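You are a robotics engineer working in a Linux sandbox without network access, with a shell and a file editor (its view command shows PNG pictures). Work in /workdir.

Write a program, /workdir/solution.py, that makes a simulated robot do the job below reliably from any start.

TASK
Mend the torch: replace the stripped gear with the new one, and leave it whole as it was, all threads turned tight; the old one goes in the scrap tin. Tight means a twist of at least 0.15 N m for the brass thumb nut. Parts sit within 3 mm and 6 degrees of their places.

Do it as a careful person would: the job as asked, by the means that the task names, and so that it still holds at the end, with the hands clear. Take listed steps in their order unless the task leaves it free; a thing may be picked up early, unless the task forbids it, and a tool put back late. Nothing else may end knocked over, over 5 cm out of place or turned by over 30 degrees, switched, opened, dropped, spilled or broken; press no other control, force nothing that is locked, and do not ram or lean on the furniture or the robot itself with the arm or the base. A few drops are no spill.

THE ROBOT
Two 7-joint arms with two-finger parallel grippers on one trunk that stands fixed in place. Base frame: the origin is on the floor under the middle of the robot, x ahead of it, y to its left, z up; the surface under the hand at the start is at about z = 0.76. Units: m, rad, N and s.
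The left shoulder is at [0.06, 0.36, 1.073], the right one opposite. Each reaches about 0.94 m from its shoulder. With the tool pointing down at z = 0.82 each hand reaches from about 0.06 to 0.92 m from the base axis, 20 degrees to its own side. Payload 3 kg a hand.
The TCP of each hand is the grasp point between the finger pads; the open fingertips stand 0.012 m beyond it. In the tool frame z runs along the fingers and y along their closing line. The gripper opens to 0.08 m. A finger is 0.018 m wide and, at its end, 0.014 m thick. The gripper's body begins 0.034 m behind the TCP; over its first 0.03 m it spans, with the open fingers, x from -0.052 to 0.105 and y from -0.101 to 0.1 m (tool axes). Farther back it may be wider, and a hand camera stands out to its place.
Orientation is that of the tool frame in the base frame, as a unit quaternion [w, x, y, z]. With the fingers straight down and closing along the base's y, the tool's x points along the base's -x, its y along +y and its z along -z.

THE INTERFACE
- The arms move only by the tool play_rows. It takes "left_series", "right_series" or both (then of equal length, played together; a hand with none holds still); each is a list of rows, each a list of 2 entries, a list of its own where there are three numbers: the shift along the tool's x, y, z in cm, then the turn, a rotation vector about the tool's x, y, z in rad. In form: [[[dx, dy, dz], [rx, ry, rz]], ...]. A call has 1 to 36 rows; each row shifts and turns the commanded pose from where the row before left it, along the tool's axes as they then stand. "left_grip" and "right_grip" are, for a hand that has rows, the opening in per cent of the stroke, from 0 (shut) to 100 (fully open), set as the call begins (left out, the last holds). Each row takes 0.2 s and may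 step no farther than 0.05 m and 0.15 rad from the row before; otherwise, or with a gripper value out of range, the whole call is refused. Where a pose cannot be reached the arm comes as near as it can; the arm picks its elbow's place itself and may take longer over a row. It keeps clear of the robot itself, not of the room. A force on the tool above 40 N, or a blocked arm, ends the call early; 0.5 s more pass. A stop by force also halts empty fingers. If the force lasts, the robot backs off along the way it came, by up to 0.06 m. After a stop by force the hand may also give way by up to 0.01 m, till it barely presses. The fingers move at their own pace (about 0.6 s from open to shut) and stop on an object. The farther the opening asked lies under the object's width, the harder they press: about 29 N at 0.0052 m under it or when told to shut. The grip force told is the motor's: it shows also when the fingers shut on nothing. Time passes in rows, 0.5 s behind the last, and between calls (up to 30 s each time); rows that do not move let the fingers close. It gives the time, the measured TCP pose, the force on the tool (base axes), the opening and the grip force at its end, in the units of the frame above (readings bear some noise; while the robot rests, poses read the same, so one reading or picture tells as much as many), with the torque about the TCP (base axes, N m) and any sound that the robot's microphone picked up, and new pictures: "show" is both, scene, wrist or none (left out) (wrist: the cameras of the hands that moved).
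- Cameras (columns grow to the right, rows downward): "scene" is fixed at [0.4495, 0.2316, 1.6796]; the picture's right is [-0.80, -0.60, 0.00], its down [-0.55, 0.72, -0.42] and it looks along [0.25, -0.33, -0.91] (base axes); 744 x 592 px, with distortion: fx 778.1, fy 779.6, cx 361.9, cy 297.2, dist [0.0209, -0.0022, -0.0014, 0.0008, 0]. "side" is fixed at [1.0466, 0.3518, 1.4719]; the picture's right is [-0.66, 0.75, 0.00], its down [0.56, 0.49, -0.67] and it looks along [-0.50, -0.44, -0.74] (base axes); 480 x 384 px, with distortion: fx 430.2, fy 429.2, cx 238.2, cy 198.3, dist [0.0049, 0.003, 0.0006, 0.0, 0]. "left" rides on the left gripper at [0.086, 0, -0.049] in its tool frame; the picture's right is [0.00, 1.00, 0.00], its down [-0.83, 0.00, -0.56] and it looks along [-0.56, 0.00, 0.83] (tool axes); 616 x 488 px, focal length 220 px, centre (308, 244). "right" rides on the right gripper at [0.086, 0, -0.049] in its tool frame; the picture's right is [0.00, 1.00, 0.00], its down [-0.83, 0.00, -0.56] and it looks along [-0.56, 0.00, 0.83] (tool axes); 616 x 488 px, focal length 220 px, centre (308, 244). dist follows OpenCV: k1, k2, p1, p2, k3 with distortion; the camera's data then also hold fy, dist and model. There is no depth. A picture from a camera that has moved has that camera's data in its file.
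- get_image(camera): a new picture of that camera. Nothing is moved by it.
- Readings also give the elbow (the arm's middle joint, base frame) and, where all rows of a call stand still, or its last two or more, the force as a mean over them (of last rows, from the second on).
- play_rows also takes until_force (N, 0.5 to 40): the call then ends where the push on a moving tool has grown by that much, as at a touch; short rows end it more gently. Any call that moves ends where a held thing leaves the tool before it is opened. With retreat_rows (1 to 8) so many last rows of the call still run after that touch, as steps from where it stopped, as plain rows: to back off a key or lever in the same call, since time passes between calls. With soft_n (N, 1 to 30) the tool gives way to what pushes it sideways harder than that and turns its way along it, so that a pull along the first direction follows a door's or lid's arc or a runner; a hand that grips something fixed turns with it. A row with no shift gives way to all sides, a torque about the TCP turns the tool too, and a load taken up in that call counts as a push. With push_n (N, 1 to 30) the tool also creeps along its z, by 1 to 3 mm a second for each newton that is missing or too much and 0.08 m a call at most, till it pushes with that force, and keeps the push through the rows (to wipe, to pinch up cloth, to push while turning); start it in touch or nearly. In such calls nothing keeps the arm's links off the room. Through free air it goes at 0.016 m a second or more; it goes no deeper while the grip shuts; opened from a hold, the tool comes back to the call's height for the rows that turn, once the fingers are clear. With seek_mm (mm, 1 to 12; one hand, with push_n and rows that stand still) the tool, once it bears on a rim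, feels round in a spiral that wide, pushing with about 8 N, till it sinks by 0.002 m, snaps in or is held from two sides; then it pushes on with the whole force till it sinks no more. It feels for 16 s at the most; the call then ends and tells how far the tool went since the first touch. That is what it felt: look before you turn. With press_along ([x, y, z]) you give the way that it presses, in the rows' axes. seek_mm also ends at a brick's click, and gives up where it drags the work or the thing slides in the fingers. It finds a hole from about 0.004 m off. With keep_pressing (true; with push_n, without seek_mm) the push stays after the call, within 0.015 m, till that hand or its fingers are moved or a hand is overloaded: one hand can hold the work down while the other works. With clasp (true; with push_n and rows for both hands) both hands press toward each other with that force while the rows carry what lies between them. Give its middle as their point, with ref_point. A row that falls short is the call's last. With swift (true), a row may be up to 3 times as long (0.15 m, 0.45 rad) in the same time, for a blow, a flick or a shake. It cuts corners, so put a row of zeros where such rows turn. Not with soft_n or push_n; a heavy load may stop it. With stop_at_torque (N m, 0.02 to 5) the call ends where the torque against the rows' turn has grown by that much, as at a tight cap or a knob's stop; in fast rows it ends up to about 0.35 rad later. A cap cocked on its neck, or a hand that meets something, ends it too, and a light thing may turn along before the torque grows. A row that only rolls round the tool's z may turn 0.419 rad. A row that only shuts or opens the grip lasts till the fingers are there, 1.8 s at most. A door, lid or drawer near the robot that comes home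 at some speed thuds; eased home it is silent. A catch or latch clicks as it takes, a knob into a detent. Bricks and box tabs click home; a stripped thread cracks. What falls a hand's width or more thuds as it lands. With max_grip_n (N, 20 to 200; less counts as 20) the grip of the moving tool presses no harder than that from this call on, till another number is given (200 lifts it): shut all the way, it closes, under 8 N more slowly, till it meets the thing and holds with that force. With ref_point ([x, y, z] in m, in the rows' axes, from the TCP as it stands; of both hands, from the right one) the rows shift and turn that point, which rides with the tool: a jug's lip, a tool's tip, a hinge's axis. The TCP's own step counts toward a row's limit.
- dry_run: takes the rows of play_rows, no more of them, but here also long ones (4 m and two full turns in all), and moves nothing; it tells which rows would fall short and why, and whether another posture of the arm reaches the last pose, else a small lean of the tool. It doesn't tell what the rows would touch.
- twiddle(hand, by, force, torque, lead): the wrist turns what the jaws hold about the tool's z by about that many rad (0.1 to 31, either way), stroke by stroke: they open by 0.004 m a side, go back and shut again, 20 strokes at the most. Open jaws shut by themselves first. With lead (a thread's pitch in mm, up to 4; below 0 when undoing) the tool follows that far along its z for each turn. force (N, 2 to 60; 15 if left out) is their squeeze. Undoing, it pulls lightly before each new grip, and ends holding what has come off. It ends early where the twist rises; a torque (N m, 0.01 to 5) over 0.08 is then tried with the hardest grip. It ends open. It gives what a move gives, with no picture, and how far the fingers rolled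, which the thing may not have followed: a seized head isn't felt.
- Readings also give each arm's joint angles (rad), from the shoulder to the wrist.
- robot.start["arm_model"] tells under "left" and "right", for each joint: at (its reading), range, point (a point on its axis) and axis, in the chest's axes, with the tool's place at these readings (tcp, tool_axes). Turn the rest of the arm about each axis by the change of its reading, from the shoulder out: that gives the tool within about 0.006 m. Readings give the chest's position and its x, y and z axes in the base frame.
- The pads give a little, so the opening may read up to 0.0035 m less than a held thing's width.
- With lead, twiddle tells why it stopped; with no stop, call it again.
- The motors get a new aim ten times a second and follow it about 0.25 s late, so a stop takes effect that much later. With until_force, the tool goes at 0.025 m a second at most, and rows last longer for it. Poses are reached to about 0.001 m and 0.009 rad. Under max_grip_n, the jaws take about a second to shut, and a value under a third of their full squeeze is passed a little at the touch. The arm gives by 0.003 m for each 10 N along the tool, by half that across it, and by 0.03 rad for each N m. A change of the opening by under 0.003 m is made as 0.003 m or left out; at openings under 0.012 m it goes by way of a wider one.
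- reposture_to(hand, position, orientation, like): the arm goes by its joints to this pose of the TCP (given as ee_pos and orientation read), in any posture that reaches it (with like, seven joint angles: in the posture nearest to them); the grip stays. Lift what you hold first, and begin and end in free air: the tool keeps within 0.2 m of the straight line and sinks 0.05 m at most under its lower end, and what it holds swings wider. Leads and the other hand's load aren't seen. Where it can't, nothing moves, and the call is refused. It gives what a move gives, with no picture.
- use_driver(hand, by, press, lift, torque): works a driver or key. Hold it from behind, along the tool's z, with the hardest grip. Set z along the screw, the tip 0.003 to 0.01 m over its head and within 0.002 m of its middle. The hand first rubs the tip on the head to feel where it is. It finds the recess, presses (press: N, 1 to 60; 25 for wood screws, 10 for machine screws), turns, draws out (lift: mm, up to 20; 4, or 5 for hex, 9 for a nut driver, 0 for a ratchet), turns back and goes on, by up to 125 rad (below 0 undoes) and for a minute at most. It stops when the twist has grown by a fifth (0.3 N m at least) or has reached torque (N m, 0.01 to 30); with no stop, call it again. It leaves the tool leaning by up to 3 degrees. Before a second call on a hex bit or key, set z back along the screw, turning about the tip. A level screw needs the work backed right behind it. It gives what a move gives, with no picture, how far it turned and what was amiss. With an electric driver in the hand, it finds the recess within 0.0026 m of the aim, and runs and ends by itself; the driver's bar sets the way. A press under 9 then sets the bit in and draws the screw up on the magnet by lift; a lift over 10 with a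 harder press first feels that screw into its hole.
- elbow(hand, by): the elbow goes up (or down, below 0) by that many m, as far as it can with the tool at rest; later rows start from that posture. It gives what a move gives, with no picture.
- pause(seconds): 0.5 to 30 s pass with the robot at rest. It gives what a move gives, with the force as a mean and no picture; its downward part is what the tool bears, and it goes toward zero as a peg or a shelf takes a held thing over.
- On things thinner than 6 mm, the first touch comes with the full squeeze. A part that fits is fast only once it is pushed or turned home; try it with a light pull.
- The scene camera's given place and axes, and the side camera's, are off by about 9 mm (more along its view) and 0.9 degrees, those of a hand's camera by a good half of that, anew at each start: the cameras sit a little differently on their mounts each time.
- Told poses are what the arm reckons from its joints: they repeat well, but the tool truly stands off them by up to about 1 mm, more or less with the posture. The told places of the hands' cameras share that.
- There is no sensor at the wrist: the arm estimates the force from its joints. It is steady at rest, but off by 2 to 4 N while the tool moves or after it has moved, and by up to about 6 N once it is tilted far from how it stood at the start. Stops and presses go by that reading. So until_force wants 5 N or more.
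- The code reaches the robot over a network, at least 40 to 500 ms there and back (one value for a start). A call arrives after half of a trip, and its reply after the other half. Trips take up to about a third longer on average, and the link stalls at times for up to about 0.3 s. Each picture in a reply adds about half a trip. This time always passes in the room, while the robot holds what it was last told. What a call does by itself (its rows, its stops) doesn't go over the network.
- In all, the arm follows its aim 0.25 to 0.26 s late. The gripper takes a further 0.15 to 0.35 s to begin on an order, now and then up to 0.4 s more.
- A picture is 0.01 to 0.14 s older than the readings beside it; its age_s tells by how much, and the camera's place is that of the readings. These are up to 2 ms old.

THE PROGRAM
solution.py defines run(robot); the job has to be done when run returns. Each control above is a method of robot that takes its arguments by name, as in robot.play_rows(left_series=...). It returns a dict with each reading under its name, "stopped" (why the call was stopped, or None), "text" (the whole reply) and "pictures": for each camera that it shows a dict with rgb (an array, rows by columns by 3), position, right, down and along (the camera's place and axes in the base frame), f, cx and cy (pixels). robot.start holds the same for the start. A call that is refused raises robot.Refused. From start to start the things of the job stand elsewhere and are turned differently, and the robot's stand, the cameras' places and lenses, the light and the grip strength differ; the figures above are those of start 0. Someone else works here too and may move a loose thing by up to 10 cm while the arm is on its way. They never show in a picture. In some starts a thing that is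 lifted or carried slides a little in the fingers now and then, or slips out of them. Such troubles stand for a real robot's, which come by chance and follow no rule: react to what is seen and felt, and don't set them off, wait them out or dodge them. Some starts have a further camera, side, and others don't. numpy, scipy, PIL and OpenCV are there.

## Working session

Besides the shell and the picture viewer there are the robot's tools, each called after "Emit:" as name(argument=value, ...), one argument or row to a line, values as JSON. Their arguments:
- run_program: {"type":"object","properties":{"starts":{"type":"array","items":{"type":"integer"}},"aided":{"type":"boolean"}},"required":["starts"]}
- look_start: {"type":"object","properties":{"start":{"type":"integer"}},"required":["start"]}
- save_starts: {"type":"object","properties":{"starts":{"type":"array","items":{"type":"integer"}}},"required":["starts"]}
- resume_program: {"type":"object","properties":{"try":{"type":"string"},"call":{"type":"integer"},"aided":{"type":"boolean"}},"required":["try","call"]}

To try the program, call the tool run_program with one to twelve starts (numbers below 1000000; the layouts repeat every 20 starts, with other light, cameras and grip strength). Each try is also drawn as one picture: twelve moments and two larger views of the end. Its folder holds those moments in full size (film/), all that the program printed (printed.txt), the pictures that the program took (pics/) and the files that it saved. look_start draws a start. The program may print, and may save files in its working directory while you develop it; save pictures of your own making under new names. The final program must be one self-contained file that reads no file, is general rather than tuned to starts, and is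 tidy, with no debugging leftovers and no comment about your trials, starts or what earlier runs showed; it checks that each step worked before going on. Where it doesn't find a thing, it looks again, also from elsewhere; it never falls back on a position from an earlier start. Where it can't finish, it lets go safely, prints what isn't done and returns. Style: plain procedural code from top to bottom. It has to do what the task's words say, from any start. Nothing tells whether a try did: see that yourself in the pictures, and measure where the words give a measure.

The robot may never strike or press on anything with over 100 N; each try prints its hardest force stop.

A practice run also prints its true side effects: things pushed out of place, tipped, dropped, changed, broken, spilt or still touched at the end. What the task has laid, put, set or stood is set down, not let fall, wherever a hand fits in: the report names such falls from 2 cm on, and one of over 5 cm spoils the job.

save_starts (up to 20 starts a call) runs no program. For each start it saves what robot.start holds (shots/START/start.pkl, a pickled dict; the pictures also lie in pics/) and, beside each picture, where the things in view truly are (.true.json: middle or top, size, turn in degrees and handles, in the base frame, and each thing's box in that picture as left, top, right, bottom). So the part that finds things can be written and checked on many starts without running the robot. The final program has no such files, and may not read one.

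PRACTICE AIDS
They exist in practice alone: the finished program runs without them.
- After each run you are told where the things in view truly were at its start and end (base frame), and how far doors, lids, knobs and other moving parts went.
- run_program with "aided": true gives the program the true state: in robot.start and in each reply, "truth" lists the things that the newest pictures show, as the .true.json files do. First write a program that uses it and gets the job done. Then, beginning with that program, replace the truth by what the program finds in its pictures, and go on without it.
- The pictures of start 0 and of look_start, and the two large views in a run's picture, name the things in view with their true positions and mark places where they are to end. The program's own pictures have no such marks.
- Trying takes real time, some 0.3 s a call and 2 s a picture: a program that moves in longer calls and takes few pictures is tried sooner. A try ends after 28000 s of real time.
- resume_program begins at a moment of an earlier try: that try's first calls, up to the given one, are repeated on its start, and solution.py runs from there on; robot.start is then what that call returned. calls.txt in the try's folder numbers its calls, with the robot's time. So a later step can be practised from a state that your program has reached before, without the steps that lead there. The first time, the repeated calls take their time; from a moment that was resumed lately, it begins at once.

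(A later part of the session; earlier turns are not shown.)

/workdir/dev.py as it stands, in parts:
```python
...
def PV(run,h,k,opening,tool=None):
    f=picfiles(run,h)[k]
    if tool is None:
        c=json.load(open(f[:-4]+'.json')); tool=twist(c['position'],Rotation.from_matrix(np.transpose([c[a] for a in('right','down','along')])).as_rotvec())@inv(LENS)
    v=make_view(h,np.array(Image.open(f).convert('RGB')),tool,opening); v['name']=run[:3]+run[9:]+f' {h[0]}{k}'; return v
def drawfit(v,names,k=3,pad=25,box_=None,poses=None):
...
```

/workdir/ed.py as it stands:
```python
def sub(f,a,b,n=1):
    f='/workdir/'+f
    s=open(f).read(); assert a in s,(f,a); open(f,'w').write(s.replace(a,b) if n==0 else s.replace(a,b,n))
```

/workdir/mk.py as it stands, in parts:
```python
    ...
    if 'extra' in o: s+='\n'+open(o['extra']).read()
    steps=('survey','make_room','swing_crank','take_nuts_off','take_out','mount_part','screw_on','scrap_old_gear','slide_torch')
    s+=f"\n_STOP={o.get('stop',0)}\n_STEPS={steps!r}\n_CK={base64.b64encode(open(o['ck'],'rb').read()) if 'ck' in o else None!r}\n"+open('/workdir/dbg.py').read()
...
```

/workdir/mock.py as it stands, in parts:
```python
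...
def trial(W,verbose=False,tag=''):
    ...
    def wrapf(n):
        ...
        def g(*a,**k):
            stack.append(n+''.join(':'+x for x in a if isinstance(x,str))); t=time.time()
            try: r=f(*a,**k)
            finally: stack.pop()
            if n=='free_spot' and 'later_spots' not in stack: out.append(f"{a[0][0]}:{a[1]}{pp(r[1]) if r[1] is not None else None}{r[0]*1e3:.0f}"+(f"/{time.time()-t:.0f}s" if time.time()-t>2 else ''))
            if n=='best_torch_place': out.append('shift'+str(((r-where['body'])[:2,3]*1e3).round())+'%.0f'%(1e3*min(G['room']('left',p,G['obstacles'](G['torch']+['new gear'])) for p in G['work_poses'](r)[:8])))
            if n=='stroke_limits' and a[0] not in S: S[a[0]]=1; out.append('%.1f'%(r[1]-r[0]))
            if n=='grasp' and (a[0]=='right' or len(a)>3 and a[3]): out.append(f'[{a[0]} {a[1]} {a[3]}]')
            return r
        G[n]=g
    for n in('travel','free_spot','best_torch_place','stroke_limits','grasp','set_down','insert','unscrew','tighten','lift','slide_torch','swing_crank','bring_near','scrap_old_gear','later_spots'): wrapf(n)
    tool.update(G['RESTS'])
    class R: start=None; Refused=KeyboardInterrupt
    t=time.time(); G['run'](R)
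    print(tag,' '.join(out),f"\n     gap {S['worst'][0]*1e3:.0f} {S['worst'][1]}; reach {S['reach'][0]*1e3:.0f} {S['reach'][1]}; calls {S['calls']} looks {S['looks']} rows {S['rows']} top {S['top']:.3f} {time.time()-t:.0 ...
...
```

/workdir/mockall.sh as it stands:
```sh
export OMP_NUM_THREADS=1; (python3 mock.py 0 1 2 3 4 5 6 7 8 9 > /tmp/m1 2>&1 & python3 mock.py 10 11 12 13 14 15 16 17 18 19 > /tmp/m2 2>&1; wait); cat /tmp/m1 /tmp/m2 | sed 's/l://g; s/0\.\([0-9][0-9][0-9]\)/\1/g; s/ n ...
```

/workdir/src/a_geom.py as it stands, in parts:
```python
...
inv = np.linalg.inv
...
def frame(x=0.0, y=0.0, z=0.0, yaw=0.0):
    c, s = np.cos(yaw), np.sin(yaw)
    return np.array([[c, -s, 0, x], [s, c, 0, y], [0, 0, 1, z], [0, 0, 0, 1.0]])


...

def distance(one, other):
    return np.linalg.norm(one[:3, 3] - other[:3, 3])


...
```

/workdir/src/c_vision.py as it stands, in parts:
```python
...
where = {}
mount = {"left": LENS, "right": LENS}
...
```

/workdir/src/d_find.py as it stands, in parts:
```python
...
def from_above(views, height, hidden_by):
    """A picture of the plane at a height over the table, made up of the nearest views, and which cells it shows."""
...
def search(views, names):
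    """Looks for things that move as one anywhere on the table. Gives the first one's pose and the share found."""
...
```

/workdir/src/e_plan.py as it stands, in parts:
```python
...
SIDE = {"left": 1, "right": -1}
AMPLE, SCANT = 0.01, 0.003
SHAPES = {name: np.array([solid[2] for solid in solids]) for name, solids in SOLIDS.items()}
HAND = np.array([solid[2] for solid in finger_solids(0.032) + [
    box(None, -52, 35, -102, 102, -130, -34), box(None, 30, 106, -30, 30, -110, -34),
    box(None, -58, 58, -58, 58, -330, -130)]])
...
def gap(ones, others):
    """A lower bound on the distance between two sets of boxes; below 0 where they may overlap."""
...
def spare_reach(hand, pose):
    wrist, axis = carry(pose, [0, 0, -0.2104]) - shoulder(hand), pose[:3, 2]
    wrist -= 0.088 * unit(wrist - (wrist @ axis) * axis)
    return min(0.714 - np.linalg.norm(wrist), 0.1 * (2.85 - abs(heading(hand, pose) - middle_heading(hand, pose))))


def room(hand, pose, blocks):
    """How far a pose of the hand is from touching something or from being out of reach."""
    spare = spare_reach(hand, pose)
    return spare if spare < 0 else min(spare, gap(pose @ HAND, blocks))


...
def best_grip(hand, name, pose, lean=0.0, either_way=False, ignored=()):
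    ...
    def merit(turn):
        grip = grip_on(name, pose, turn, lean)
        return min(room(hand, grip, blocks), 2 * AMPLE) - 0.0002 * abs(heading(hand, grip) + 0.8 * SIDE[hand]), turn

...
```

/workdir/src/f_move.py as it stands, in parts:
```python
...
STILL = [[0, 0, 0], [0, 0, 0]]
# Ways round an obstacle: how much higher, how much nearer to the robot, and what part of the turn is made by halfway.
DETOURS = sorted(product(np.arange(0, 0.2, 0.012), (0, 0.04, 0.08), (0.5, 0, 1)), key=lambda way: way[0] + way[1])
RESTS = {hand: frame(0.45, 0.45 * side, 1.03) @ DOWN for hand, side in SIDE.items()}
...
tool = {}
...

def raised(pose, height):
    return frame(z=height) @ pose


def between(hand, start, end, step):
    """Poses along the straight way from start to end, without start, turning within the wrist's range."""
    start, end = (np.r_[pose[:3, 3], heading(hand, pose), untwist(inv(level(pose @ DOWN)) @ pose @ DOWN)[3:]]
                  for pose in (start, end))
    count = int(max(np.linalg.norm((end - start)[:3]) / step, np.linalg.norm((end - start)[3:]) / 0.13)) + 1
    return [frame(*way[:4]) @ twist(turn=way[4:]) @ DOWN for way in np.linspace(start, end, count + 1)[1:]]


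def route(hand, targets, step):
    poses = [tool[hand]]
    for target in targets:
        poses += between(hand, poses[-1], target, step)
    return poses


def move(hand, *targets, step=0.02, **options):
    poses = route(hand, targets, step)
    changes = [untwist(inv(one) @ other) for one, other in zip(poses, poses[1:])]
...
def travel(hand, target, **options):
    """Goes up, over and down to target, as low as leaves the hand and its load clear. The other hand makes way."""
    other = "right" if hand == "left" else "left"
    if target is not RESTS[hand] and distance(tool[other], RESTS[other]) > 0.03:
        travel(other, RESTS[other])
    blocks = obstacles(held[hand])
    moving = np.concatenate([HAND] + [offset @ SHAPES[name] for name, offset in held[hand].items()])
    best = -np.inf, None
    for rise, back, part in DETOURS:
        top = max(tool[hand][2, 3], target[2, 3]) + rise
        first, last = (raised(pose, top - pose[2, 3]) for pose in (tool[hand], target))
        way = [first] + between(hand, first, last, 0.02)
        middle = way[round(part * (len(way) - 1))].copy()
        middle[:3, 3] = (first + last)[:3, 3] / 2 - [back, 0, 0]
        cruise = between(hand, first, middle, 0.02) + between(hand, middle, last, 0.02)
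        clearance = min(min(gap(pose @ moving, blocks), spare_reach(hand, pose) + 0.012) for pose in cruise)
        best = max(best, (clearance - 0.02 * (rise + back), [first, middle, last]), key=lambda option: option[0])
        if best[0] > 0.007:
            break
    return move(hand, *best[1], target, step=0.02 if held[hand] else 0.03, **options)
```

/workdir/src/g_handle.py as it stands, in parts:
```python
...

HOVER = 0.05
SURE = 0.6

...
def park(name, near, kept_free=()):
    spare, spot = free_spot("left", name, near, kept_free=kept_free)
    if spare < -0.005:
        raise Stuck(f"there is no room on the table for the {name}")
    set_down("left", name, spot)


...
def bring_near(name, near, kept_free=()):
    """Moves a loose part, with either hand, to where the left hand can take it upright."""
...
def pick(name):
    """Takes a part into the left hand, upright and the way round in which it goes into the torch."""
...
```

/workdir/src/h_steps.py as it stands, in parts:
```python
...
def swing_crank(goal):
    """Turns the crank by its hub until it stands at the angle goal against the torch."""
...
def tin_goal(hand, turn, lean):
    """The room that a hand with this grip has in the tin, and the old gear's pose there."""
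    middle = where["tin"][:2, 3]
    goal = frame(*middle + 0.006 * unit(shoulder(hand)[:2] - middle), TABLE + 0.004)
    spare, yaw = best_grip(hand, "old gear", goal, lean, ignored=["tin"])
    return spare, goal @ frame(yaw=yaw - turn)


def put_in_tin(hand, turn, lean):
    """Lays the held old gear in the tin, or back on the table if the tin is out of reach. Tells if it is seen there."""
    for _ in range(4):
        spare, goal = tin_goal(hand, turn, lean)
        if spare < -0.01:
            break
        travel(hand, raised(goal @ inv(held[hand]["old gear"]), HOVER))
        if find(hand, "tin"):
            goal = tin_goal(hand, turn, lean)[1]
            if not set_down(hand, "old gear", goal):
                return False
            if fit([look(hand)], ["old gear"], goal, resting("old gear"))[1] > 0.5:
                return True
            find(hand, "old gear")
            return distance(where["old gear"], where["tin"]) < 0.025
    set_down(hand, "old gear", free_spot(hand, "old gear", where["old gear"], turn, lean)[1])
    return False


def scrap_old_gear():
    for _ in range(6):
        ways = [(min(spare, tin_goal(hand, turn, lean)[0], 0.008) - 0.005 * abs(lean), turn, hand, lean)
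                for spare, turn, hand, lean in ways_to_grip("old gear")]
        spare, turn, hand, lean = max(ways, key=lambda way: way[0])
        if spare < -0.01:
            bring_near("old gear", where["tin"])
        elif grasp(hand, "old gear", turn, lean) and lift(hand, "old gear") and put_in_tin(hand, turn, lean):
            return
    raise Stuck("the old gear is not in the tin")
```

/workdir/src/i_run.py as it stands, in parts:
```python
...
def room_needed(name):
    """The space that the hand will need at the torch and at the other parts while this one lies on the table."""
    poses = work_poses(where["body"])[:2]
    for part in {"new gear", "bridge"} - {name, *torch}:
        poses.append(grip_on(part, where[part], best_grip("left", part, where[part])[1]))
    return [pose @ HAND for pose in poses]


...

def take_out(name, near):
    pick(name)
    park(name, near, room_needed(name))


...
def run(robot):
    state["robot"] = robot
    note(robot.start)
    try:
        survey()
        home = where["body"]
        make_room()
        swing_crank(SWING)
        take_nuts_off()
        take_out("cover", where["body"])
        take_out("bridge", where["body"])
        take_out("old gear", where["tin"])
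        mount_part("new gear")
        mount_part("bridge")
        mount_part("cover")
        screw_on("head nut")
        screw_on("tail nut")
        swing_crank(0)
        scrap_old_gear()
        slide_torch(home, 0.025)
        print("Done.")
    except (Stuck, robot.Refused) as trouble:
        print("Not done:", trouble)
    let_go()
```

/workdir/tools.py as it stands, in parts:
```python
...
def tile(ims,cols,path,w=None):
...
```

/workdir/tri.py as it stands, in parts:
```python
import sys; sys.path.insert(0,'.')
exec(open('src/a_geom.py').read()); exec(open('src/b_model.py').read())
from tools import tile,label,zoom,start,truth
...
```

```bash
cd /workdir && python3 - <<'E'
from ed import sub
sub('src/e_plan.py','return spare if spare < 0 else min(spare, gap(pose @ HAND, blocks))','return spare if spare < -0.02 else min(spare, gap(pose @ HAND, blocks))')
sub('src/f_move.py','(0, 0.04, 0.08), (0.5, 0, 1))','(0, 0.04, 0.08, 0.16), (0.5, 0, 1))')
sub('src/h_steps.py','''def scrap_old_gear():
    for _ in range(6):
''','''def scrap_old_gear():
    """Takes the old gear out of the torch to the tin, by way of the table if the left hand does not reach so far."""
    pick("old gear")
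    if tin_goal("left", 0, 0)[0] < SCANT:
        park("old gear", where["tin"])
    elif put_in_tin("left", 0, 0):
        return
    for _ in range(6):
''')
sub('src/h_steps.py','''        if spare < -0.01:
            bring_near("old gear", where["tin"])''','''        if spare < -0.004:
            bring_near("old gear", where["tin"])''')
sub('src/h_steps.py','''        if spare < -0.01:
            break''','''        if spare < -0.004:
            break''')
sub('src/i_run.py','''        take_out("old gear", where["tin"])
''','''        scrap_old_gear()
''')
sub('src/i_run.py','''        swing_crank(0)
        scrap_old_gear()
''','''        swing_crank(0)
''')
sub('src/i_run.py','''def take_out(name, near):
    pick(name)
    park(name, near, room_needed(name))''','''def take_out(name):
    pick(name)
    park(name, where["body"], room_needed(name))''')
sub('src/i_run.py','take_out("cover", where["body"])','take_out("cover")')
sub('src/i_run.py','take_out("bridge", where["body"])','take_out("bridge")')
sub('mock.py',"            if n=='grasp' and","            if n=='put_in_tin': out.append('TIN %s %.0f'%(a[0][0],1e3*G['tin_goal'](*a)[0]))\n            if n=='grasp' and")
sub('mock.py',"'scrap_old_gear','later_spots')","'scrap_old_gear','later_spots','put_in_tin')")
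E
bash mockall.sh
```

```text
0 shift[-21.   0.]25 4.6 head(703,297,60)10 4.6 tail(748,277,0)10 cover(703,217,-30)10 bridge(627,-083,0)10 old(627,-143,-90)4 [right old 0] TIN r 20 Done. 
     gap 4 crank cover; reach 18 unscrew:tail; calls 331 looks 105 rows 2104 top 111 9s
1 shift[-28.  14.]33 r:new(728,-049,-90)10 [right new 0.3] 4.6 head(745,471,90)7 4.6 tail(790,471,0)7 cover(805,331,180)10 bridge(760,411,-90)10 old(835,431,-120)10/2s old(835,431,-120)10/3s old(835,431,-120)10/3s old(835,431,-120)10/3s old(835,431,-120)10 old(835,431,-120)10/2s old(835,431,-120)10/3s Not done: the old is not in the tin 
     gap 12 leaflet scrap_old_gear/bring_near:old/old/traveleft; reach 4 traveleft; calls 219 looks 61 rows 1365 top 104 29s
2 shift[0. 0.]37 4.6 head(580,380,60)8 4.6 tail(594,-020,60)9 cover(640,360,-120)8 bridge(624,020,-120)10 TIN l 20 Done. 
     gap 4 leaflet new; reach 38 set_down:left:tail/traveleft; calls 313 looks 100 rows 1890 top 092 11s
3 shift[0. 0.]22 4.6 head(564,339,90)7 4.6 tail(639,-041,120)7 cover(639,419,-90)10 bridge(594,-001,-150)8 TIN l 16 Done. 
     gap 4 crank cover; reach 7 set_down:left:tail; calls 313 looks 100 rows 1943 top 092 9s
4 shift[-28.   0.]15 new(639,-132,-90)10 [left new 0.3] 4.6 head(640,328,60)10 4.6 tail(579,-131,60)9 cover(640,248,0)2 bridge(594,-072,-90)7 old(609,-192,-90)10 [right old 0] TIN r 20 Done. 
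     gap 4 crank cover; reach 4 scrap_old_gear/grasp:right:old/traveright/traveleft; calls 347 looks 110 rows 2197 top 092 10s
5 shift[-21.   0.]19 4.6 head(703,388,0)10 1.5 tail(580,-112,30)10 cover(657,328,-60)9 bridge(581,068,0)10 TIN l 18 Done. 
     gap 4 crank cover; reach 20 new/traveleft; calls 495 looks 137 rows 2083 top 092 10s
6 shift[0. 0.]48 4.6 head(628,048,60)10 4.6 tail(703,008,0)9 cover(705,428,180)10 bridge(689,068,-120)10 TIN l 17 Done. 
     gap 4 crank cover; reach 17 scrap_old_gear/put_in_tin:left/set_down:left:old; calls 313 looks 100 rows 1912 top 104 7s
7 shift[0. 0.]17 4.6 head(579,417,-30)10 4.6 tail(714,117,0)8 cover(654,497,180)4 bridge(579,337,0)10 TIN l 20 Done. 
     gap 4 crank cover; reach 28 set_down:left:cover/traveleft; calls 313 looks 100 rows 1923 top 092 6s
8 shift[0. 0.]18 4.6 head(631,496,90)10 4.6 tail(706,056,30)10 cover(706,136,0)8 bridge(631,256,0)10 old(661,-084,-90)10 [right old 0] TIN r 20 Done. 
     gap 4 crank cover; reach 34 scrap_old_gear/grasp:right:old/traveright/traveleft; calls 324 looks 103 rows 2057 top 096 6s
9 shift[-14.   0.]20 new(679,-022,180)10 4.6 head(664,278,0)6 4.6 tail(664,-142,0)7 cover(739,378,-120)9 bridge(679,118,180)10 old(694,-082,-90)10 [right old 0] TIN r 8 Done. 
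     gap 4 crank cover; reach -7 new/traveleft/traveright; calls 340 looks 108 rows 2129 top 092 6s
10 shift[0. 0.]23 new(668,048,150)10 [left new -0.3] 4.6 head(743,408,90)10 0.9 tail(623,088,30)8 cover(683,368,-60)8 bridge(608,148,-30)9 TIN l 8 Done. 
     gap 4 crank cover; reach 7 scrap_old_gear/put_in_tin:left/set_down:left:old; calls 667 looks 172 rows 2358 top 092 10s
11 shift[-14.   0.]19 new(653,-032,-120)10 [left new -0.3] 4.6 head(578,008,60)9 1.4 tail(593,-052,30)10 cover(668,328,-60)10 bridge(593,068,-30)10 old(653,-132,-60)10 [right old 0] TIN r 20 Done. 
     gap 3 leaflet tighten:tail; reach 11 scrap_old_gear/grasp:right:old/traveright/traveleft; calls 530 looks 146 rows 2298 top 092 12s
12 shift[0. 0.]38 new(629,-051,150)8 [left new 0.3] 4.6 head(733,369,90)6 4.6 tail(614,-131,0)7 cover(703,309,180)6 bridge(734,-031,0)10 TIN l 12 Done. 
     gap 3 tin bring_near:new/new; reach 9 bring_near:new/new/traveleft; calls 322 looks 103 rows 2016 top 092 11s
13 shift[0. 0.]47 4.6 head(640,430,60)10 4.6 tail(594,-030,60)10 cover(655,350,180)10 bridge(699,110,0)9 TIN l 20 Done. 
     gap 4 crank cover; reach 35 scrap_old_gear/put_in_tin:left/set_down:left:old; calls 313 looks 100 rows 1938 top 092 7s
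14 shift[0. 0.]55 new(765,080,-60)10 [left new -0.5] 4.6 head(735,520,90)10 4.6 tail(705,060,90)3 cover(795,440,180)10 bridge(765,020,-90)9 old(735,-040,-90)10 [right old -0.7] TIN r 18 Done. 
     gap 4 crank cover; reach -2 scrap_old_gear/grasp:right:old/traveright/traveleft; calls 333 looks 106 rows 2146 top 092 12s
15 shift[-21.   0.]18 new(680,110,150)8 4.6 head(770,350,-90)10 4.6 tail(665,050,0)7 cover(695,350,-90)10 bridge(680,190,0)10 old(710,-030,-90)10 [right old 0.3] TIN r 20 Done. 
     gap 4 crank cover; reach 22 new/traveleft/traveright; calls 340 looks 108 rows 2116 top 092 6s
16 shift[-14.   0.]20 r:new(735,-040,30)10 [right new -0.5] 4.6 head(765,360,60)8 4.6 tail(675,-040,60)9 cover(690,280,-90)9 bridge(675,120,180)10 old(690,-100,-90)10 [right old 0] TIN r 20 Done. 
     gap 4 crank cover; reach -2 new/traveleft; calls 341 looks 108 rows 2191 top 092 7s
17 shift[-35.   0.]16 r:new(635,-072,-90)9 [right new 0] 4.6 head(575,-132,0)10 4.6 tail(575,-192,60)10 cover(589,388,-90)8 bridge(575,-072,0)8 old(635,-132,-90)10 [right old 0] TIN r 20 Done. 
     gap 4 crank cover; reach 18 set_down:left:tail/traveleft; calls 348 looks 110 rows 2234 top 104 8s
18 shift[0. 0.]38 r:new(685,-090,-90)10 [right new 0] 4.6 head(685,170,-30)6 4.6 tail(715,350,60)10 cover(760,290,-120)10 bridge(685,110,0)4 old(715,410,-120)10 old(745,410,-120)10 old(745,410,-120)10 old(745,410,-120)10 old(745,410,-120)10 old(745,410,-120)10 old(745,410,-120)10 Not done: the old is not in the tin 
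     gap 12 cover scrap_old_gear/set_down:left:old; reach 33 swing_crank/crank/traveleft; calls 212 looks 59 rows 1308 top 092 18s
19 shift[-7.  0.]17 r:new(746,-020,30)10 [right new 0] 4.6 head(716,-080,0)7 4.6 tail(776,020,60)4 cover(791,480,180)3 bridge(731,120,180)9 TIN l 5 Done. 
     gap 4 crank cover; reach 4 set_down:left:tail; calls 330 looks 105 rows 2056 top 104 7s
```

```bash
cd /workdir && python3 - <<'E'
from ed import sub
sub('src/h_steps.py','''def scrap_old_gear():
    """Takes the old gear out of the torch to the tin, by way of the table if the left hand does not reach so far."""
    pick("old gear")
    if tin_goal("left", 0, 0)[0] < SCANT:
        park("old gear", where["tin"])
    elif put_in_tin("left", 0, 0):
        return
''','''def take_old_gear_out():
    """Takes the old gear straight to the tin if the left hand reaches that far. Tells whether it is there."""
    pick("old gear")
    if tin_goal("left", 0, 0)[0] > SCANT:
        return put_in_tin("left", 0, 0)
    park("old gear", where["tin"], room_needed("old gear"))
    return False


def scrap_old_gear():
    """Takes the old gear from the table to the tin, with whichever hand can."""
''')
sub('src/i_run.py','''        scrap_old_gear()
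''','''        scrapped = take_old_gear_out()
''')
sub('src/i_run.py','''        swing_crank(0)
''','''        swing_crank(0)
        if not scrapped:
            scrap_old_gear()
''')
sub('mk.py',"'take_out',","'take_out','take_old_gear_out',")
E
bash mockall.sh | grep -A1 "TIN r\|Not\|TIN l.*TIN"
```

```text
0 shift[-21.   0.]25 4.6 head(703,297,60)10 4.6 tail(748,277,0)10 cover(703,217,-30)10 bridge(627,-083,0)10 old(627,-143,-90)4 [right old 0] TIN r 20 Done. 
     gap 4 crank cover; reach 18 unscrew:tail; calls 330 looks 105 rows 2088 top 111 9s
1 shift[-28.  14.]33 r:new(728,-049,-90)10 [right new 0.3] 4.6 head(745,471,90)7 4.6 tail(790,471,0)7 cover(805,331,180)10 bridge(760,411,-90)10 old(835,431,-120)10 old(728,-049,0)10 [right old -0.7] TIN r 11 Done. 
     gap 4 crank cover; reach -39 scrap_old_gear/put_in_tin:right/traveright; calls 357 looks 113 rows 2395 top 114 18s
--
4 shift[-28.   0.]15 new(639,-132,-90)10 [left new 0.3] 4.6 head(640,328,60)10 4.6 tail(579,-131,60)9 cover(640,248,0)2 bridge(594,-072,-90)7 old(594,-212,-90)10 [right old 0] TIN r 20 Done. 
     gap 4 crank cover; reach 15 set_down:left:old; calls 347 looks 110 rows 2176 top 092 9s
--
8 shift[0. 0.]18 4.6 head(631,496,90)10 4.6 tail(706,056,30)10 cover(706,136,0)8 bridge(631,256,0)10 old(661,-084,-90)10 [right old 0] TIN r 20 Done. 
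     gap 4 crank cover; reach 49 traveright; calls 323 looks 103 rows 2020 top 096 8s
9 shift[-14.   0.]20 new(679,-022,180)10 4.6 head(664,278,0)6 4.6 tail(664,-142,0)7 cover(739,378,-120)9 bridge(679,118,180)10 old(694,-082,-90)10 [right old 0] TIN r 8 Done. 
     gap 4 crank cover; reach -7 traveright; calls 339 looks 108 rows 2078 top 092 9s
--
11 shift[-14.   0.]19 new(653,-032,-120)10 [left new -0.3] 4.6 head(578,008,60)9 1.4 tail(593,-052,30)10 cover(668,328,-60)10 bridge(593,068,-30)10 old(653,-132,-60)10 [right old 0] TIN r 20 Done. 
     gap 3 leaflet tighten:tail; reach 26 set_down:left:old; calls 529 looks 146 rows 2261 top 092 10s
--
14 shift[0. 0.]55 new(765,080,-60)10 [left new -0.5] 4.6 head(735,520,90)10 4.6 tail(705,060,90)3 cover(795,440,180)10 bridge(765,020,-90)9 old(735,-040,-90)10 [right old -0.7] TIN r 20 Done. 
     gap 4 crank cover; reach 4 set_down:left:tail/traveleft; calls 332 looks 106 rows 2106 top 092 8s
15 shift[-21.   0.]18 new(680,110,150)8 4.6 head(770,350,-90)10 4.6 tail(665,050,0)7 cover(695,350,-90)10 bridge(680,190,0)10 old(710,-030,-90)10 [right old 0.3] TIN r 16 Done. 
     gap -9 leaflet scrap_old_gear/put_in_tin:right/set_down:right:old/traveright; reach 19 traveright; calls 339 looks 108 rows 2098 top 174 8s
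16 shift[-14.   0.]20 r:new(735,-040,30)10 [right new -0.5] 4.6 head(765,360,60)8 4.6 tail(675,-040,60)9 cover(690,280,-90)9 bridge(675,120,180)10 old(690,-100,-90)10 [right old 0] TIN r 20 Done. 
     gap 4 crank cover; reach 12 traveright; calls 340 looks 108 rows 2147 top 092 6s
17 shift[-35.   0.]16 r:new(635,-072,-90)9 [right new 0] 4.6 head(575,-132,0)10 4.6 tail(575,-192,60)10 cover(589,388,-90)8 bridge(575,-072,0)8 old(635,-152,-90)10 [right old 0] TIN r 20 Done. 
     gap 4 crank cover; reach 18 set_down:left:tail/traveleft; calls 348 looks 110 rows 2223 top 104 8s
18 shift[0. 0.]38 r:new(685,-090,-90)10 [right new 0] 4.6 head(685,170,-30)6 4.6 tail(715,350,60)10 cover(760,290,-120)10 bridge(685,110,0)4 old(715,410,-120)10 old(685,-110,0)10 [right old 0] TIN r 14 Done. 
     gap 4 crank cover; reach -2 traveright; calls 342 looks 109 rows 2244 top 114 12s
```

```bash
cd /workdir && python3 - <<'E'
from ed import sub
sub('src/f_move.py','''# Ways round an obstacle: how much higher, how much nearer to the robot, and what part of the turn is made by halfway.
DETOURS = sorted(product(np.arange(0, 0.2, 0.012), (0, 0.04, 0.08, 0.16), (0.5, 0, 1)), key=lambda way: way[0] + way[1])''','''# Ways round an obstacle: how much higher, how much nearer to the robot, and what parts of the turn are made halfway.
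DETOURS = sorted(product(np.arange(0, 0.2, 0.012), (0, 0.04, 0.08, 0.16), ([0.5], [0], [1], [0, 1])),
                 key=lambda way: way[0] + way[1])''')
sub('src/f_move.py','''    for rise, back, part in DETOURS:
        top = max(tool[hand][2, 3], target[2, 3]) + rise
        first, last = (raised(pose, top - pose[2, 3]) for pose in (tool[hand], target))
        way = [first] + between(hand, first, last, 0.02)
        middle = way[round(part * (len(way) - 1))].copy()
        middle[:3, 3] = (first + last)[:3, 3] / 2 - [back, 0, 0]
        cruise = between(hand, first, middle, 0.02) + between(hand, middle, last, 0.02)
        clearance = min(min(gap(pose @ moving, blocks), spare_reach(hand, pose) + 0.012) for pose in cruise)
        best = max(best, (clearance - 0.02 * (rise + back), [first, middle, last]), key=lambda option: option[0])
        if best[0] > 0.007:
            break
''','''    for rise, back, parts in DETOURS:
        top = max(tool[hand][2, 3], target[2, 3]) + rise
        first, last = (raised(pose, top - pose[2, 3]) for pose in (tool[hand], target))
        straight = np.array(route(hand, [first, last], 0.02))
        middles = straight[np.int32(np.multiply(parts, len(straight) - 1))]
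        middles[:, :3, 3] = (first + last)[:3, 3] / 2 - [back, 0, 0]
        way = [first, *middles, last]
        clearance = min(min(gap(pose @ moving, blocks), spare_reach(hand, pose) + 0.012)
                        for pose in route(hand, way, 0.02))
        best = max(best, (clearance - 0.02 * (rise + back), way), key=lambda option: option[0])
        if best[0] > 0.007:
            break
''')
sub('src/f_move.py','''def route(hand, targets, step):
    poses = [tool[hand]]
    for target in targets:
        poses += between(hand, poses[-1], target, step)
    return poses


def move(hand, *targets, step=0.02, **options):
    poses = route(hand, targets, step)''','''def route(hand, corners, step):
    return corners[:1] + [pose for leg in zip(corners, corners[1:]) for pose in between(hand, *leg, step)]


def move(hand, *targets, step=0.02, **options):
    poses = route(hand, [tool[hand], *targets], step)''')
sub('src/e_plan.py','''        return min(room(hand, grip, blocks), 2 * AMPLE) - 0.0002''','''        spare = min(room(hand, grip, blocks), room(hand, raised(grip, HOVER), blocks), 2 * AMPLE)
        return spare - 0.0002''')
sub('src/g_handle.py','HOVER = 0.05\n','')
sub('src/e_plan.py','AMPLE, SCANT = 0.01, 0.003\n','AMPLE, SCANT, HOVER = 0.01, 0.003, 0.05\n')
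sub('src/f_move.py','''def raised(pose, height):
    return frame(z=height) @ pose


''','')
sub('src/a_geom.py','''def distance(one''','''def raised(pose, height):
    return frame(z=height) @ pose


def distance(one''')
E
bash mockall.sh | cut -c1-220
```

```text
0 shift[-21.   0.]25 4.6 head(703,297,60)10 4.6 tail(748,277,0)10 cover(703,217,-30)10 bridge(627,-083,0)10 old(627,-143,-90)4 [right old 0] TIN r 20 Done. 
     gap 4 crank cover; reach 18 unscrew:tail; calls 330 looks 105 rows 2086 top 111 9s
1 shift[-28.  14.]33 r:new(728,-049,-90)10 [right new 0.3] 4.6 head(745,471,90)7 4.6 tail(790,471,0)7 cover(805,331,180)10 bridge(760,411,-90)10 old(835,431,-120)10 old(728,-049,0)10 [right old -0.7] TIN r 11 Done. 
     gap 4 crank cover; reach -11 scrap_old_gear/put_in_tin:right/traveright; calls 357 looks 113 rows 2414 top 114 16s
2 shift[0. 0.]37 4.6 head(580,380,60)8 4.6 tail(594,-020,60)9 cover(640,360,-120)8 bridge(624,020,-120)10 TIN l 20 Done. 
     gap 4 leaflet new; reach 38 set_down:left:tail/traveleft; calls 313 looks 100 rows 1890 top 092 6s
3 shift[0. 0.]22 4.6 head(564,339,90)7 4.6 tail(639,-041,120)7 cover(639,419,-90)10 bridge(594,-001,-150)8 TIN l 16 Done. 
     gap 4 crank cover; reach 7 set_down:left:tail; calls 313 looks 100 rows 1943 top 092 10s
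4 shift[-28.   0.]15 new(639,-132,-90)10 [left new 0.3] 4.6 head(640,328,60)10 4.6 tail(579,-131,60)9 cover(640,248,0)2 bridge(594,-072,-90)7 old(594,-212,-90)10 [right old 0] TIN r 20 Done. 
     gap 4 crank cover; reach 15 set_down:left:old; calls 347 looks 110 rows 2179 top 092 13s
5 shift[-21.   0.]19 4.6 head(703,388,0)10 1.5 tail(580,-112,30)10 cover(657,328,-60)9 bridge(581,068,0)10 TIN l 18 Done. 
     gap 4 crank cover; reach 20 put_in_tin:left/set_down:left:old/traveleft; calls 495 looks 137 rows 2083 top 092 10s
6 shift[0. 0.]48 4.6 head(628,048,60)10/2s 4.6 tail(703,008,0)9 cover(705,428,180)10 bridge(689,068,-120)10 TIN l 17 Done. 
     gap 4 crank cover; reach 17 put_in_tin:left/set_down:left:old; calls 313 looks 100 rows 1910 top 104 9s
7 shift[0. 0.]17 4.6 head(579,417,-30)10 4.6 tail(714,117,0)8 cover(654,497,180)4 bridge(579,337,0)10 TIN l 20 Done. 
     gap 4 crank cover; reach 28 set_down:left:cover/traveleft; calls 313 looks 100 rows 1919 top 092 11s
8 shift[0. 0.]18 4.6 head(631,496,90)10 4.6 tail(706,056,30)10 cover(706,136,0)8 bridge(631,256,0)10 old(661,-084,-90)10 [right old 0] TIN r 20 Done. 
     gap 4 crank cover; reach 49 traveright; calls 323 looks 103 rows 2021 top 096 7s
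9 shift[-14.   0.]20 new(679,-022,180)10 4.6 head(664,278,0)6 4.6 tail(664,-142,0)7 cover(739,378,-120)9 bridge(679,118,180)10 old(694,-082,-90)10 [right old 0] TIN r 8 Done. 
     gap 4 crank cover; reach -7 traveright; calls 339 looks 108 rows 2078 top 092 11s
10 shift[0. 0.]23 new(668,048,150)10 [left new -0.3] 4.6 head(743,408,90)10 0.9 tail(623,088,30)8 cover(683,368,-60)8 bridge(608,148,-30)9 TIN l 8 Done. 
     gap 4 crank cover; reach 7 put_in_tin:left/set_down:left:old; calls 667 looks 172 rows 2359 top 092 10s
11 shift[-14.   0.]19 new(653,-032,-120)10 [left new -0.3] 4.6 head(578,008,60)9 1.4 tail(593,-052,30)10 cover(668,328,-60)10 bridge(593,068,-30)10 old(653,-132,-60)10 [right old 0] TIN r 20 Done. 
     gap 3 leaflet tighten:tail; reach 26 set_down:left:old; calls 529 looks 146 rows 2262 top 092 13s
12 shift[0. 0.]38 new(629,-051,150)8 [left new 0.3] 4.6 head(733,369,90)6 4.6 tail(614,-131,0)7 cover(703,309,180)6 bridge(734,-031,0)10 TIN l 12 Done. 
     gap 3 tin bring_near:new/new; reach 9 bring_near:new/new/traveleft; calls 322 looks 103 rows 2016 top 092 12s
13 shift[0. 0.]47 4.6 head(640,430,60)10 4.6 tail(594,-030,60)10 cover(655,350,180)10 bridge(699,110,0)9 TIN l 20 Done. 
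     gap 4 crank cover; reach 35 put_in_tin:left/set_down:left:old; calls 313 looks 100 rows 1937 top 092 8s
14 shift[0. 0.]55 new(765,080,-60)10 [left new -0.5] 4.6 head(735,520,90)10 4.6 tail(705,060,90)3 cover(795,440,180)10 bridge(765,020,-90)9 old(735,-040,-90)10 [right old -0.7] TIN r 20 Done. 
     gap 4 crank cover; reach 4 set_down:left:tail/traveleft; calls 332 looks 106 rows 2102 top 092 8s
15 shift[-21.   0.]18 new(680,110,150)8 4.6 head(770,350,-90)10 4.6 tail(665,050,0)7 cover(695,350,-90)10 bridge(680,190,0)10 old(710,-030,-90)10 [right old 0.3] TIN r 13 Done. 
     gap 4 crank cover; reach 22 traveright; calls 339 looks 108 rows 2076 top 092 10s
16 shift[-14.   0.]20 r:new(735,-040,30)10 [right new -0.5] 4.6 head(765,360,60)8 4.6 tail(675,-040,60)9 cover(690,280,-90)9 bridge(675,120,180)10 old(690,-100,-90)10 [right old 0] TIN r 20 Done. 
     gap 4 crank cover; reach 12 traveright; calls 340 looks 108 rows 2147 top 092 9s
17 shift[-35.   0.]16 r:new(635,-072,-90)9 [right new 0] 4.6 head(575,-132,0)10 4.6 tail(575,-192,60)10 cover(589,388,-90)8 bridge(575,-072,0)8 old(635,-152,-90)10 [right old 0] TIN r 20 Done. 
     gap 4 crank cover; reach 18 set_down:left:tail/traveleft; calls 348 looks 110 rows 2224 top 104 9s
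18 shift[0. 0.]38 r:new(685,-090,-90)10 [right new 0] 4.6 head(685,170,-30)6 4.6 tail(715,350,60)10 cover(760,290,-120)10 bridge(685,110,0)4 old(715,410,-120)10 old(685,-110,0)10 [right old 0] TIN r 14 Done. 
     gap 4 crank cover; reach -2 traveright; calls 342 looks 109 rows 2246 top 114 12s
19 shift[-7.  0.]17 r:new(746,-020,30)10 [right new 0] 4.6 head(716,-080,0)7 4.6 tail(776,020,60)4 cover(791,480,180)3 bridge(731,120,180)9 TIN l 5 Done. 
     gap 4 crank cover; reach 4 set_down:left:tail; calls 330 looks 105 rows 2055 top 104 8s
```

```bash
cd /workdir && cat > t10.py <<'E'
from dev import *
for run in sorted(glob.glob('runs/01[24]_*')):
    run=run[5:]
    if not os.path.exists(f'runs/{run}/ck1.pkl'): continue
    c=pickle.load(open(f'runs/{run}/ck1.pkl','rb')); where.clear(); where.update(c['where']); mount.update(c['mount'])
    s=int(run.split('start')[1]); tr=[o for o in json.load(open(glob.glob(f'shots/{s%20}/pics/*scene.true.json')[0])) if 'tin' in o['name']]
    vs=[PV(run,'right',k,w) for k,w in enumerate((.075,.05,.03))]+[PV(run,'left',1+k,w) for k,w in enumerate((.075,.05,.03))]
    old=where.pop('tin'); p,q=search(vs,['tin']) if where.setdefault('tin',old) is not None else 0
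    print(run,'%.2f'%q,(p[:2,3]-tr[0]['centre'][:2])*1e3 if tr else '',(old[:2,3]-tr[0]['centre'][:2])*1e3 if tr else '')
E
OMP_NUM_THREADS=1 python3 t10.py
```

```text
Traceback (most recent call last):
  File "/workdir/t10.py", line 6, in <module>
    s=int(run.split('start')[1]); tr=[o for o in json.load(open(glob.glob(f'shots/{s%20}/pics/*scene.true.json')[0])) if 'tin' in o['name']]
                                                                                                                                  ~^^^^^^^^
TypeError: string indices must be integers, not 'str'
```

```bash
cd /workdir && sed -i "s/tr=\[o for o in json.load(open(glob.glob(f'shots\/{s%20}\/pics\/\*scene.true.json')\[0\])) if/tr=[o for o in json.load(open(glob.glob(f'shots\/{s%20}\/pics\/*scene.true.json')[0]))['things'] if/" t10.py && OMP_NUM_THREADS=1 python3 t10.py
```

```text
012_start0 0.83 [ 2.26 -0.74] [ 4.17 -1.68]
012_start1 1.00 [ 7.08 -0.32] [ 6.8  -1.36]
012_start10 1.00 [ 3.3  -0.24] [ 3.67 -0.26]
012_start11 0.85 [ 3.16 -0.19] [ 4.68 -0.33]
012_start12 0.98 [ 4.3  -0.24] [3.14 0.18]
012_start3 0.86 [2.62 0.31] [ 3.5 -0.3]
012_start7 1.00 [ 1.55 -0.02] [ 3.73 -0.14]
014_start1 1.00 [7.   0.48] [6.3 0. ]
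014_start13 0.87 [326.85 612.34] [317.9  613.52]
014_start14 0.98 [2.55 0.69] [3.32 0.49]
014_start2 0.89 [ 3.8  -1.13] [ 3.93 -1.31]
014_start3 0.83 [2.81 0.21] [3.33 0.07]
014_start4 1.00 [2.11 1.73] [2.74 1.75]
014_start6 0.95 [ 4.67 -2.11] [ 5.78 -2.46]
014_start7 1.00 [1.79 0.04] [1.87 0.19]
014_start8 1.00 [ 5.25 -1.54] [ 4.99 -1.73]
014_start9 0.82 [ 3.22 -0.04] [12.66 -2.66]
```

```bash
cd /workdir && cat > t11.py <<'E'
from dev import *
run='014_start13'
c=pickle.load(open(f'runs/{run}/ck1.pkl','rb')); where.clear(); where.update(c['where']); mount.update(c['mount'])
vs=[PV(run,'right',k,w) for k,w in enumerate((.075,.05,.03))]+[PV(run,'left',1+k,w) for k,w in enumerate((.075,.05,.03))]
p,q=search(vs,['tin']); print(p[:3,3],where['table'][:3,3],where['leaflet'][:3,3])
where['tin']=p
tile([drawfit(vs[5],['tin'],k=1,box_=(0,0,616,488)),vs[1]['rgb'],np.uint8(np.clip(from_above(vs,.012,{})[0],0,255))[::-1,::-1]],3,'v/a.png')
E
python3 t11.py; grep -o '"name": "scrap tin", "centre": [^]]*' shots/13/pics/*scene.true.json
```

```text
[0.95 0.45 0.76] [0.53 0.5  0.76] [0.77 0.15 0.76]
"name": "scrap tin", "centre": [0.619, -0.167, 0.771
```

View /workdir/v/a.png

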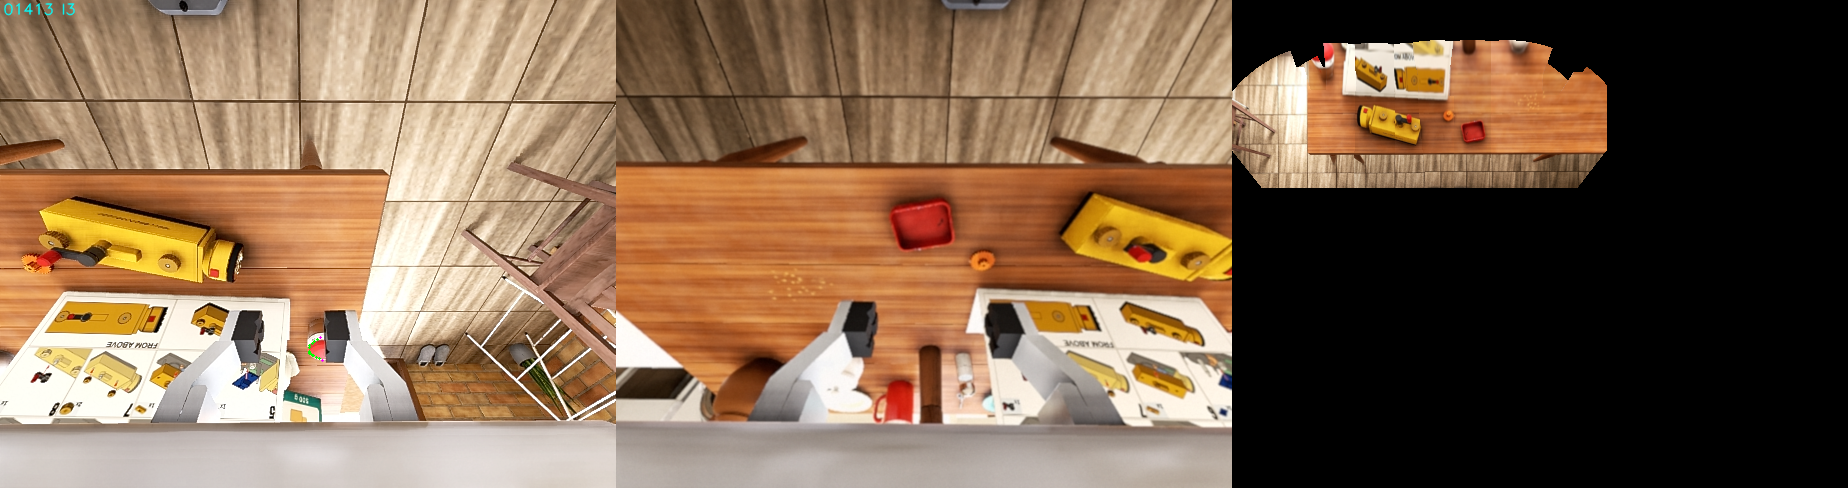

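```bash
cd /workdir && python3 - <<'E'
from dev import *
L=pickle.load(open('layouts.pkl','rb'))
for s,W in L.items(): print(s,[ (n,(inv(W['table'])@W[n])[:2,3].round(2).tolist()) for n in ('leaflet','body','tin','new gear')])
E
```

```text
0 [('leaflet', [0.23, -0.39]), ('body', [0.14, -0.44]), ('tin', [0.09, -0.66]), ('new gear', [0.02, -0.45])]
1 [('leaflet', [0.24, -0.35]), ('body', [0.13, -0.39]), ('tin', [0.24, -0.64]), ('new gear', [0.14, -0.62])]
2 [('leaflet', [0.23, -0.36]), ('body', [0.1, -0.38]), ('tin', [0.15, -0.63]), ('new gear', [0.19, -0.52])]
3 [('leaflet', [0.22, -0.44]), ('body', [0.1, -0.4]), ('tin', [0.15, -0.67]), ('new gear', [0.15, -0.55])]
4 [('leaflet', [0.21, -0.35]), ('body', [0.14, -0.34]), ('tin', [0.15, -0.66]), ('new gear', [0.14, -0.53])]
5 [('leaflet', [0.22, -0.36]), ('body', [0.13, -0.46]), ('tin', [0.19, -0.64]), ('new gear', [0.06, -0.64])]
6 [('leaflet', [0.24, -0.45]), ('body', [0.11, -0.28]), ('tin', [0.07, -0.65]), ('new gear', [0.07, -0.52])]
7 [('leaflet', [0.23, -0.36]), ('body', [0.12, -0.26]), ('tin', [0.1, -0.44]), ('new gear', [0.09, -0.62])]
8 [('leaflet', [0.23, -0.36]), ('body', [0.13, -0.26]), ('tin', [0.16, -0.64]), ('new gear', [0.09, -0.54])]
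9 [('leaflet', [0.23, -0.37]), ('body', [0.13, -0.42]), ('tin', [0.16, -0.6]), ('new gear', [0.05, -0.49])]
10 [('leaflet', [0.24, -0.38]), ('body', [0.13, -0.27]), ('tin', [0.11, -0.68]), ('new gear', [0.16, -0.42])]
11 [('leaflet', [0.24, -0.39]), ('body', [0.14, -0.37]), ('tin', [0.2, -0.68]), ('new gear', [0.16, -0.51])]
12 [('leaflet', [0.23, -0.38]), ('body', [0.1, -0.3]), ('tin', [0.09, -0.53]), ('new gear', [0.18, -0.49])]
13 [('leaflet', [0.23, -0.35]), ('body', [0.09, -0.36]), ('tin', [0.09, -0.67]), ('new gear', [0.16, -0.57])]
14 [('leaflet', [0.24, -0.35]), ('body', [0.1, -0.33]), ('tin', [0.2, -0.61]), ('new gear', [0.14, -0.47])]
15 [('leaflet', [0.24, -0.34]), ('body', [0.15, -0.41]), ('tin', [0.21, -0.62]), ('new gear', [0.07, -0.43])]
16 [('leaflet', [0.24, -0.38]), ('body', [0.15, -0.43]), ('tin', [0.18, -0.71]), ('new gear', [0.16, -0.6])]
17 [('leaflet', [0.14, -0.29]), ('body', [0.07, -0.37]), ('tin', [0.2, -0.69]), ('new gear', [0.22, -0.58])]
18 [('leaflet', [0.24, -0.49]), ('body', [0.1, -0.44]), ('tin', [0.21, -0.78]), ('new gear', [0.12, -0.63])]
19 [('leaflet', [0.21, -0.45]), ('body', [0.12, -0.28]), ('tin', [0.13, -0.46]), ('new gear', [0.08, -0.6])]
```

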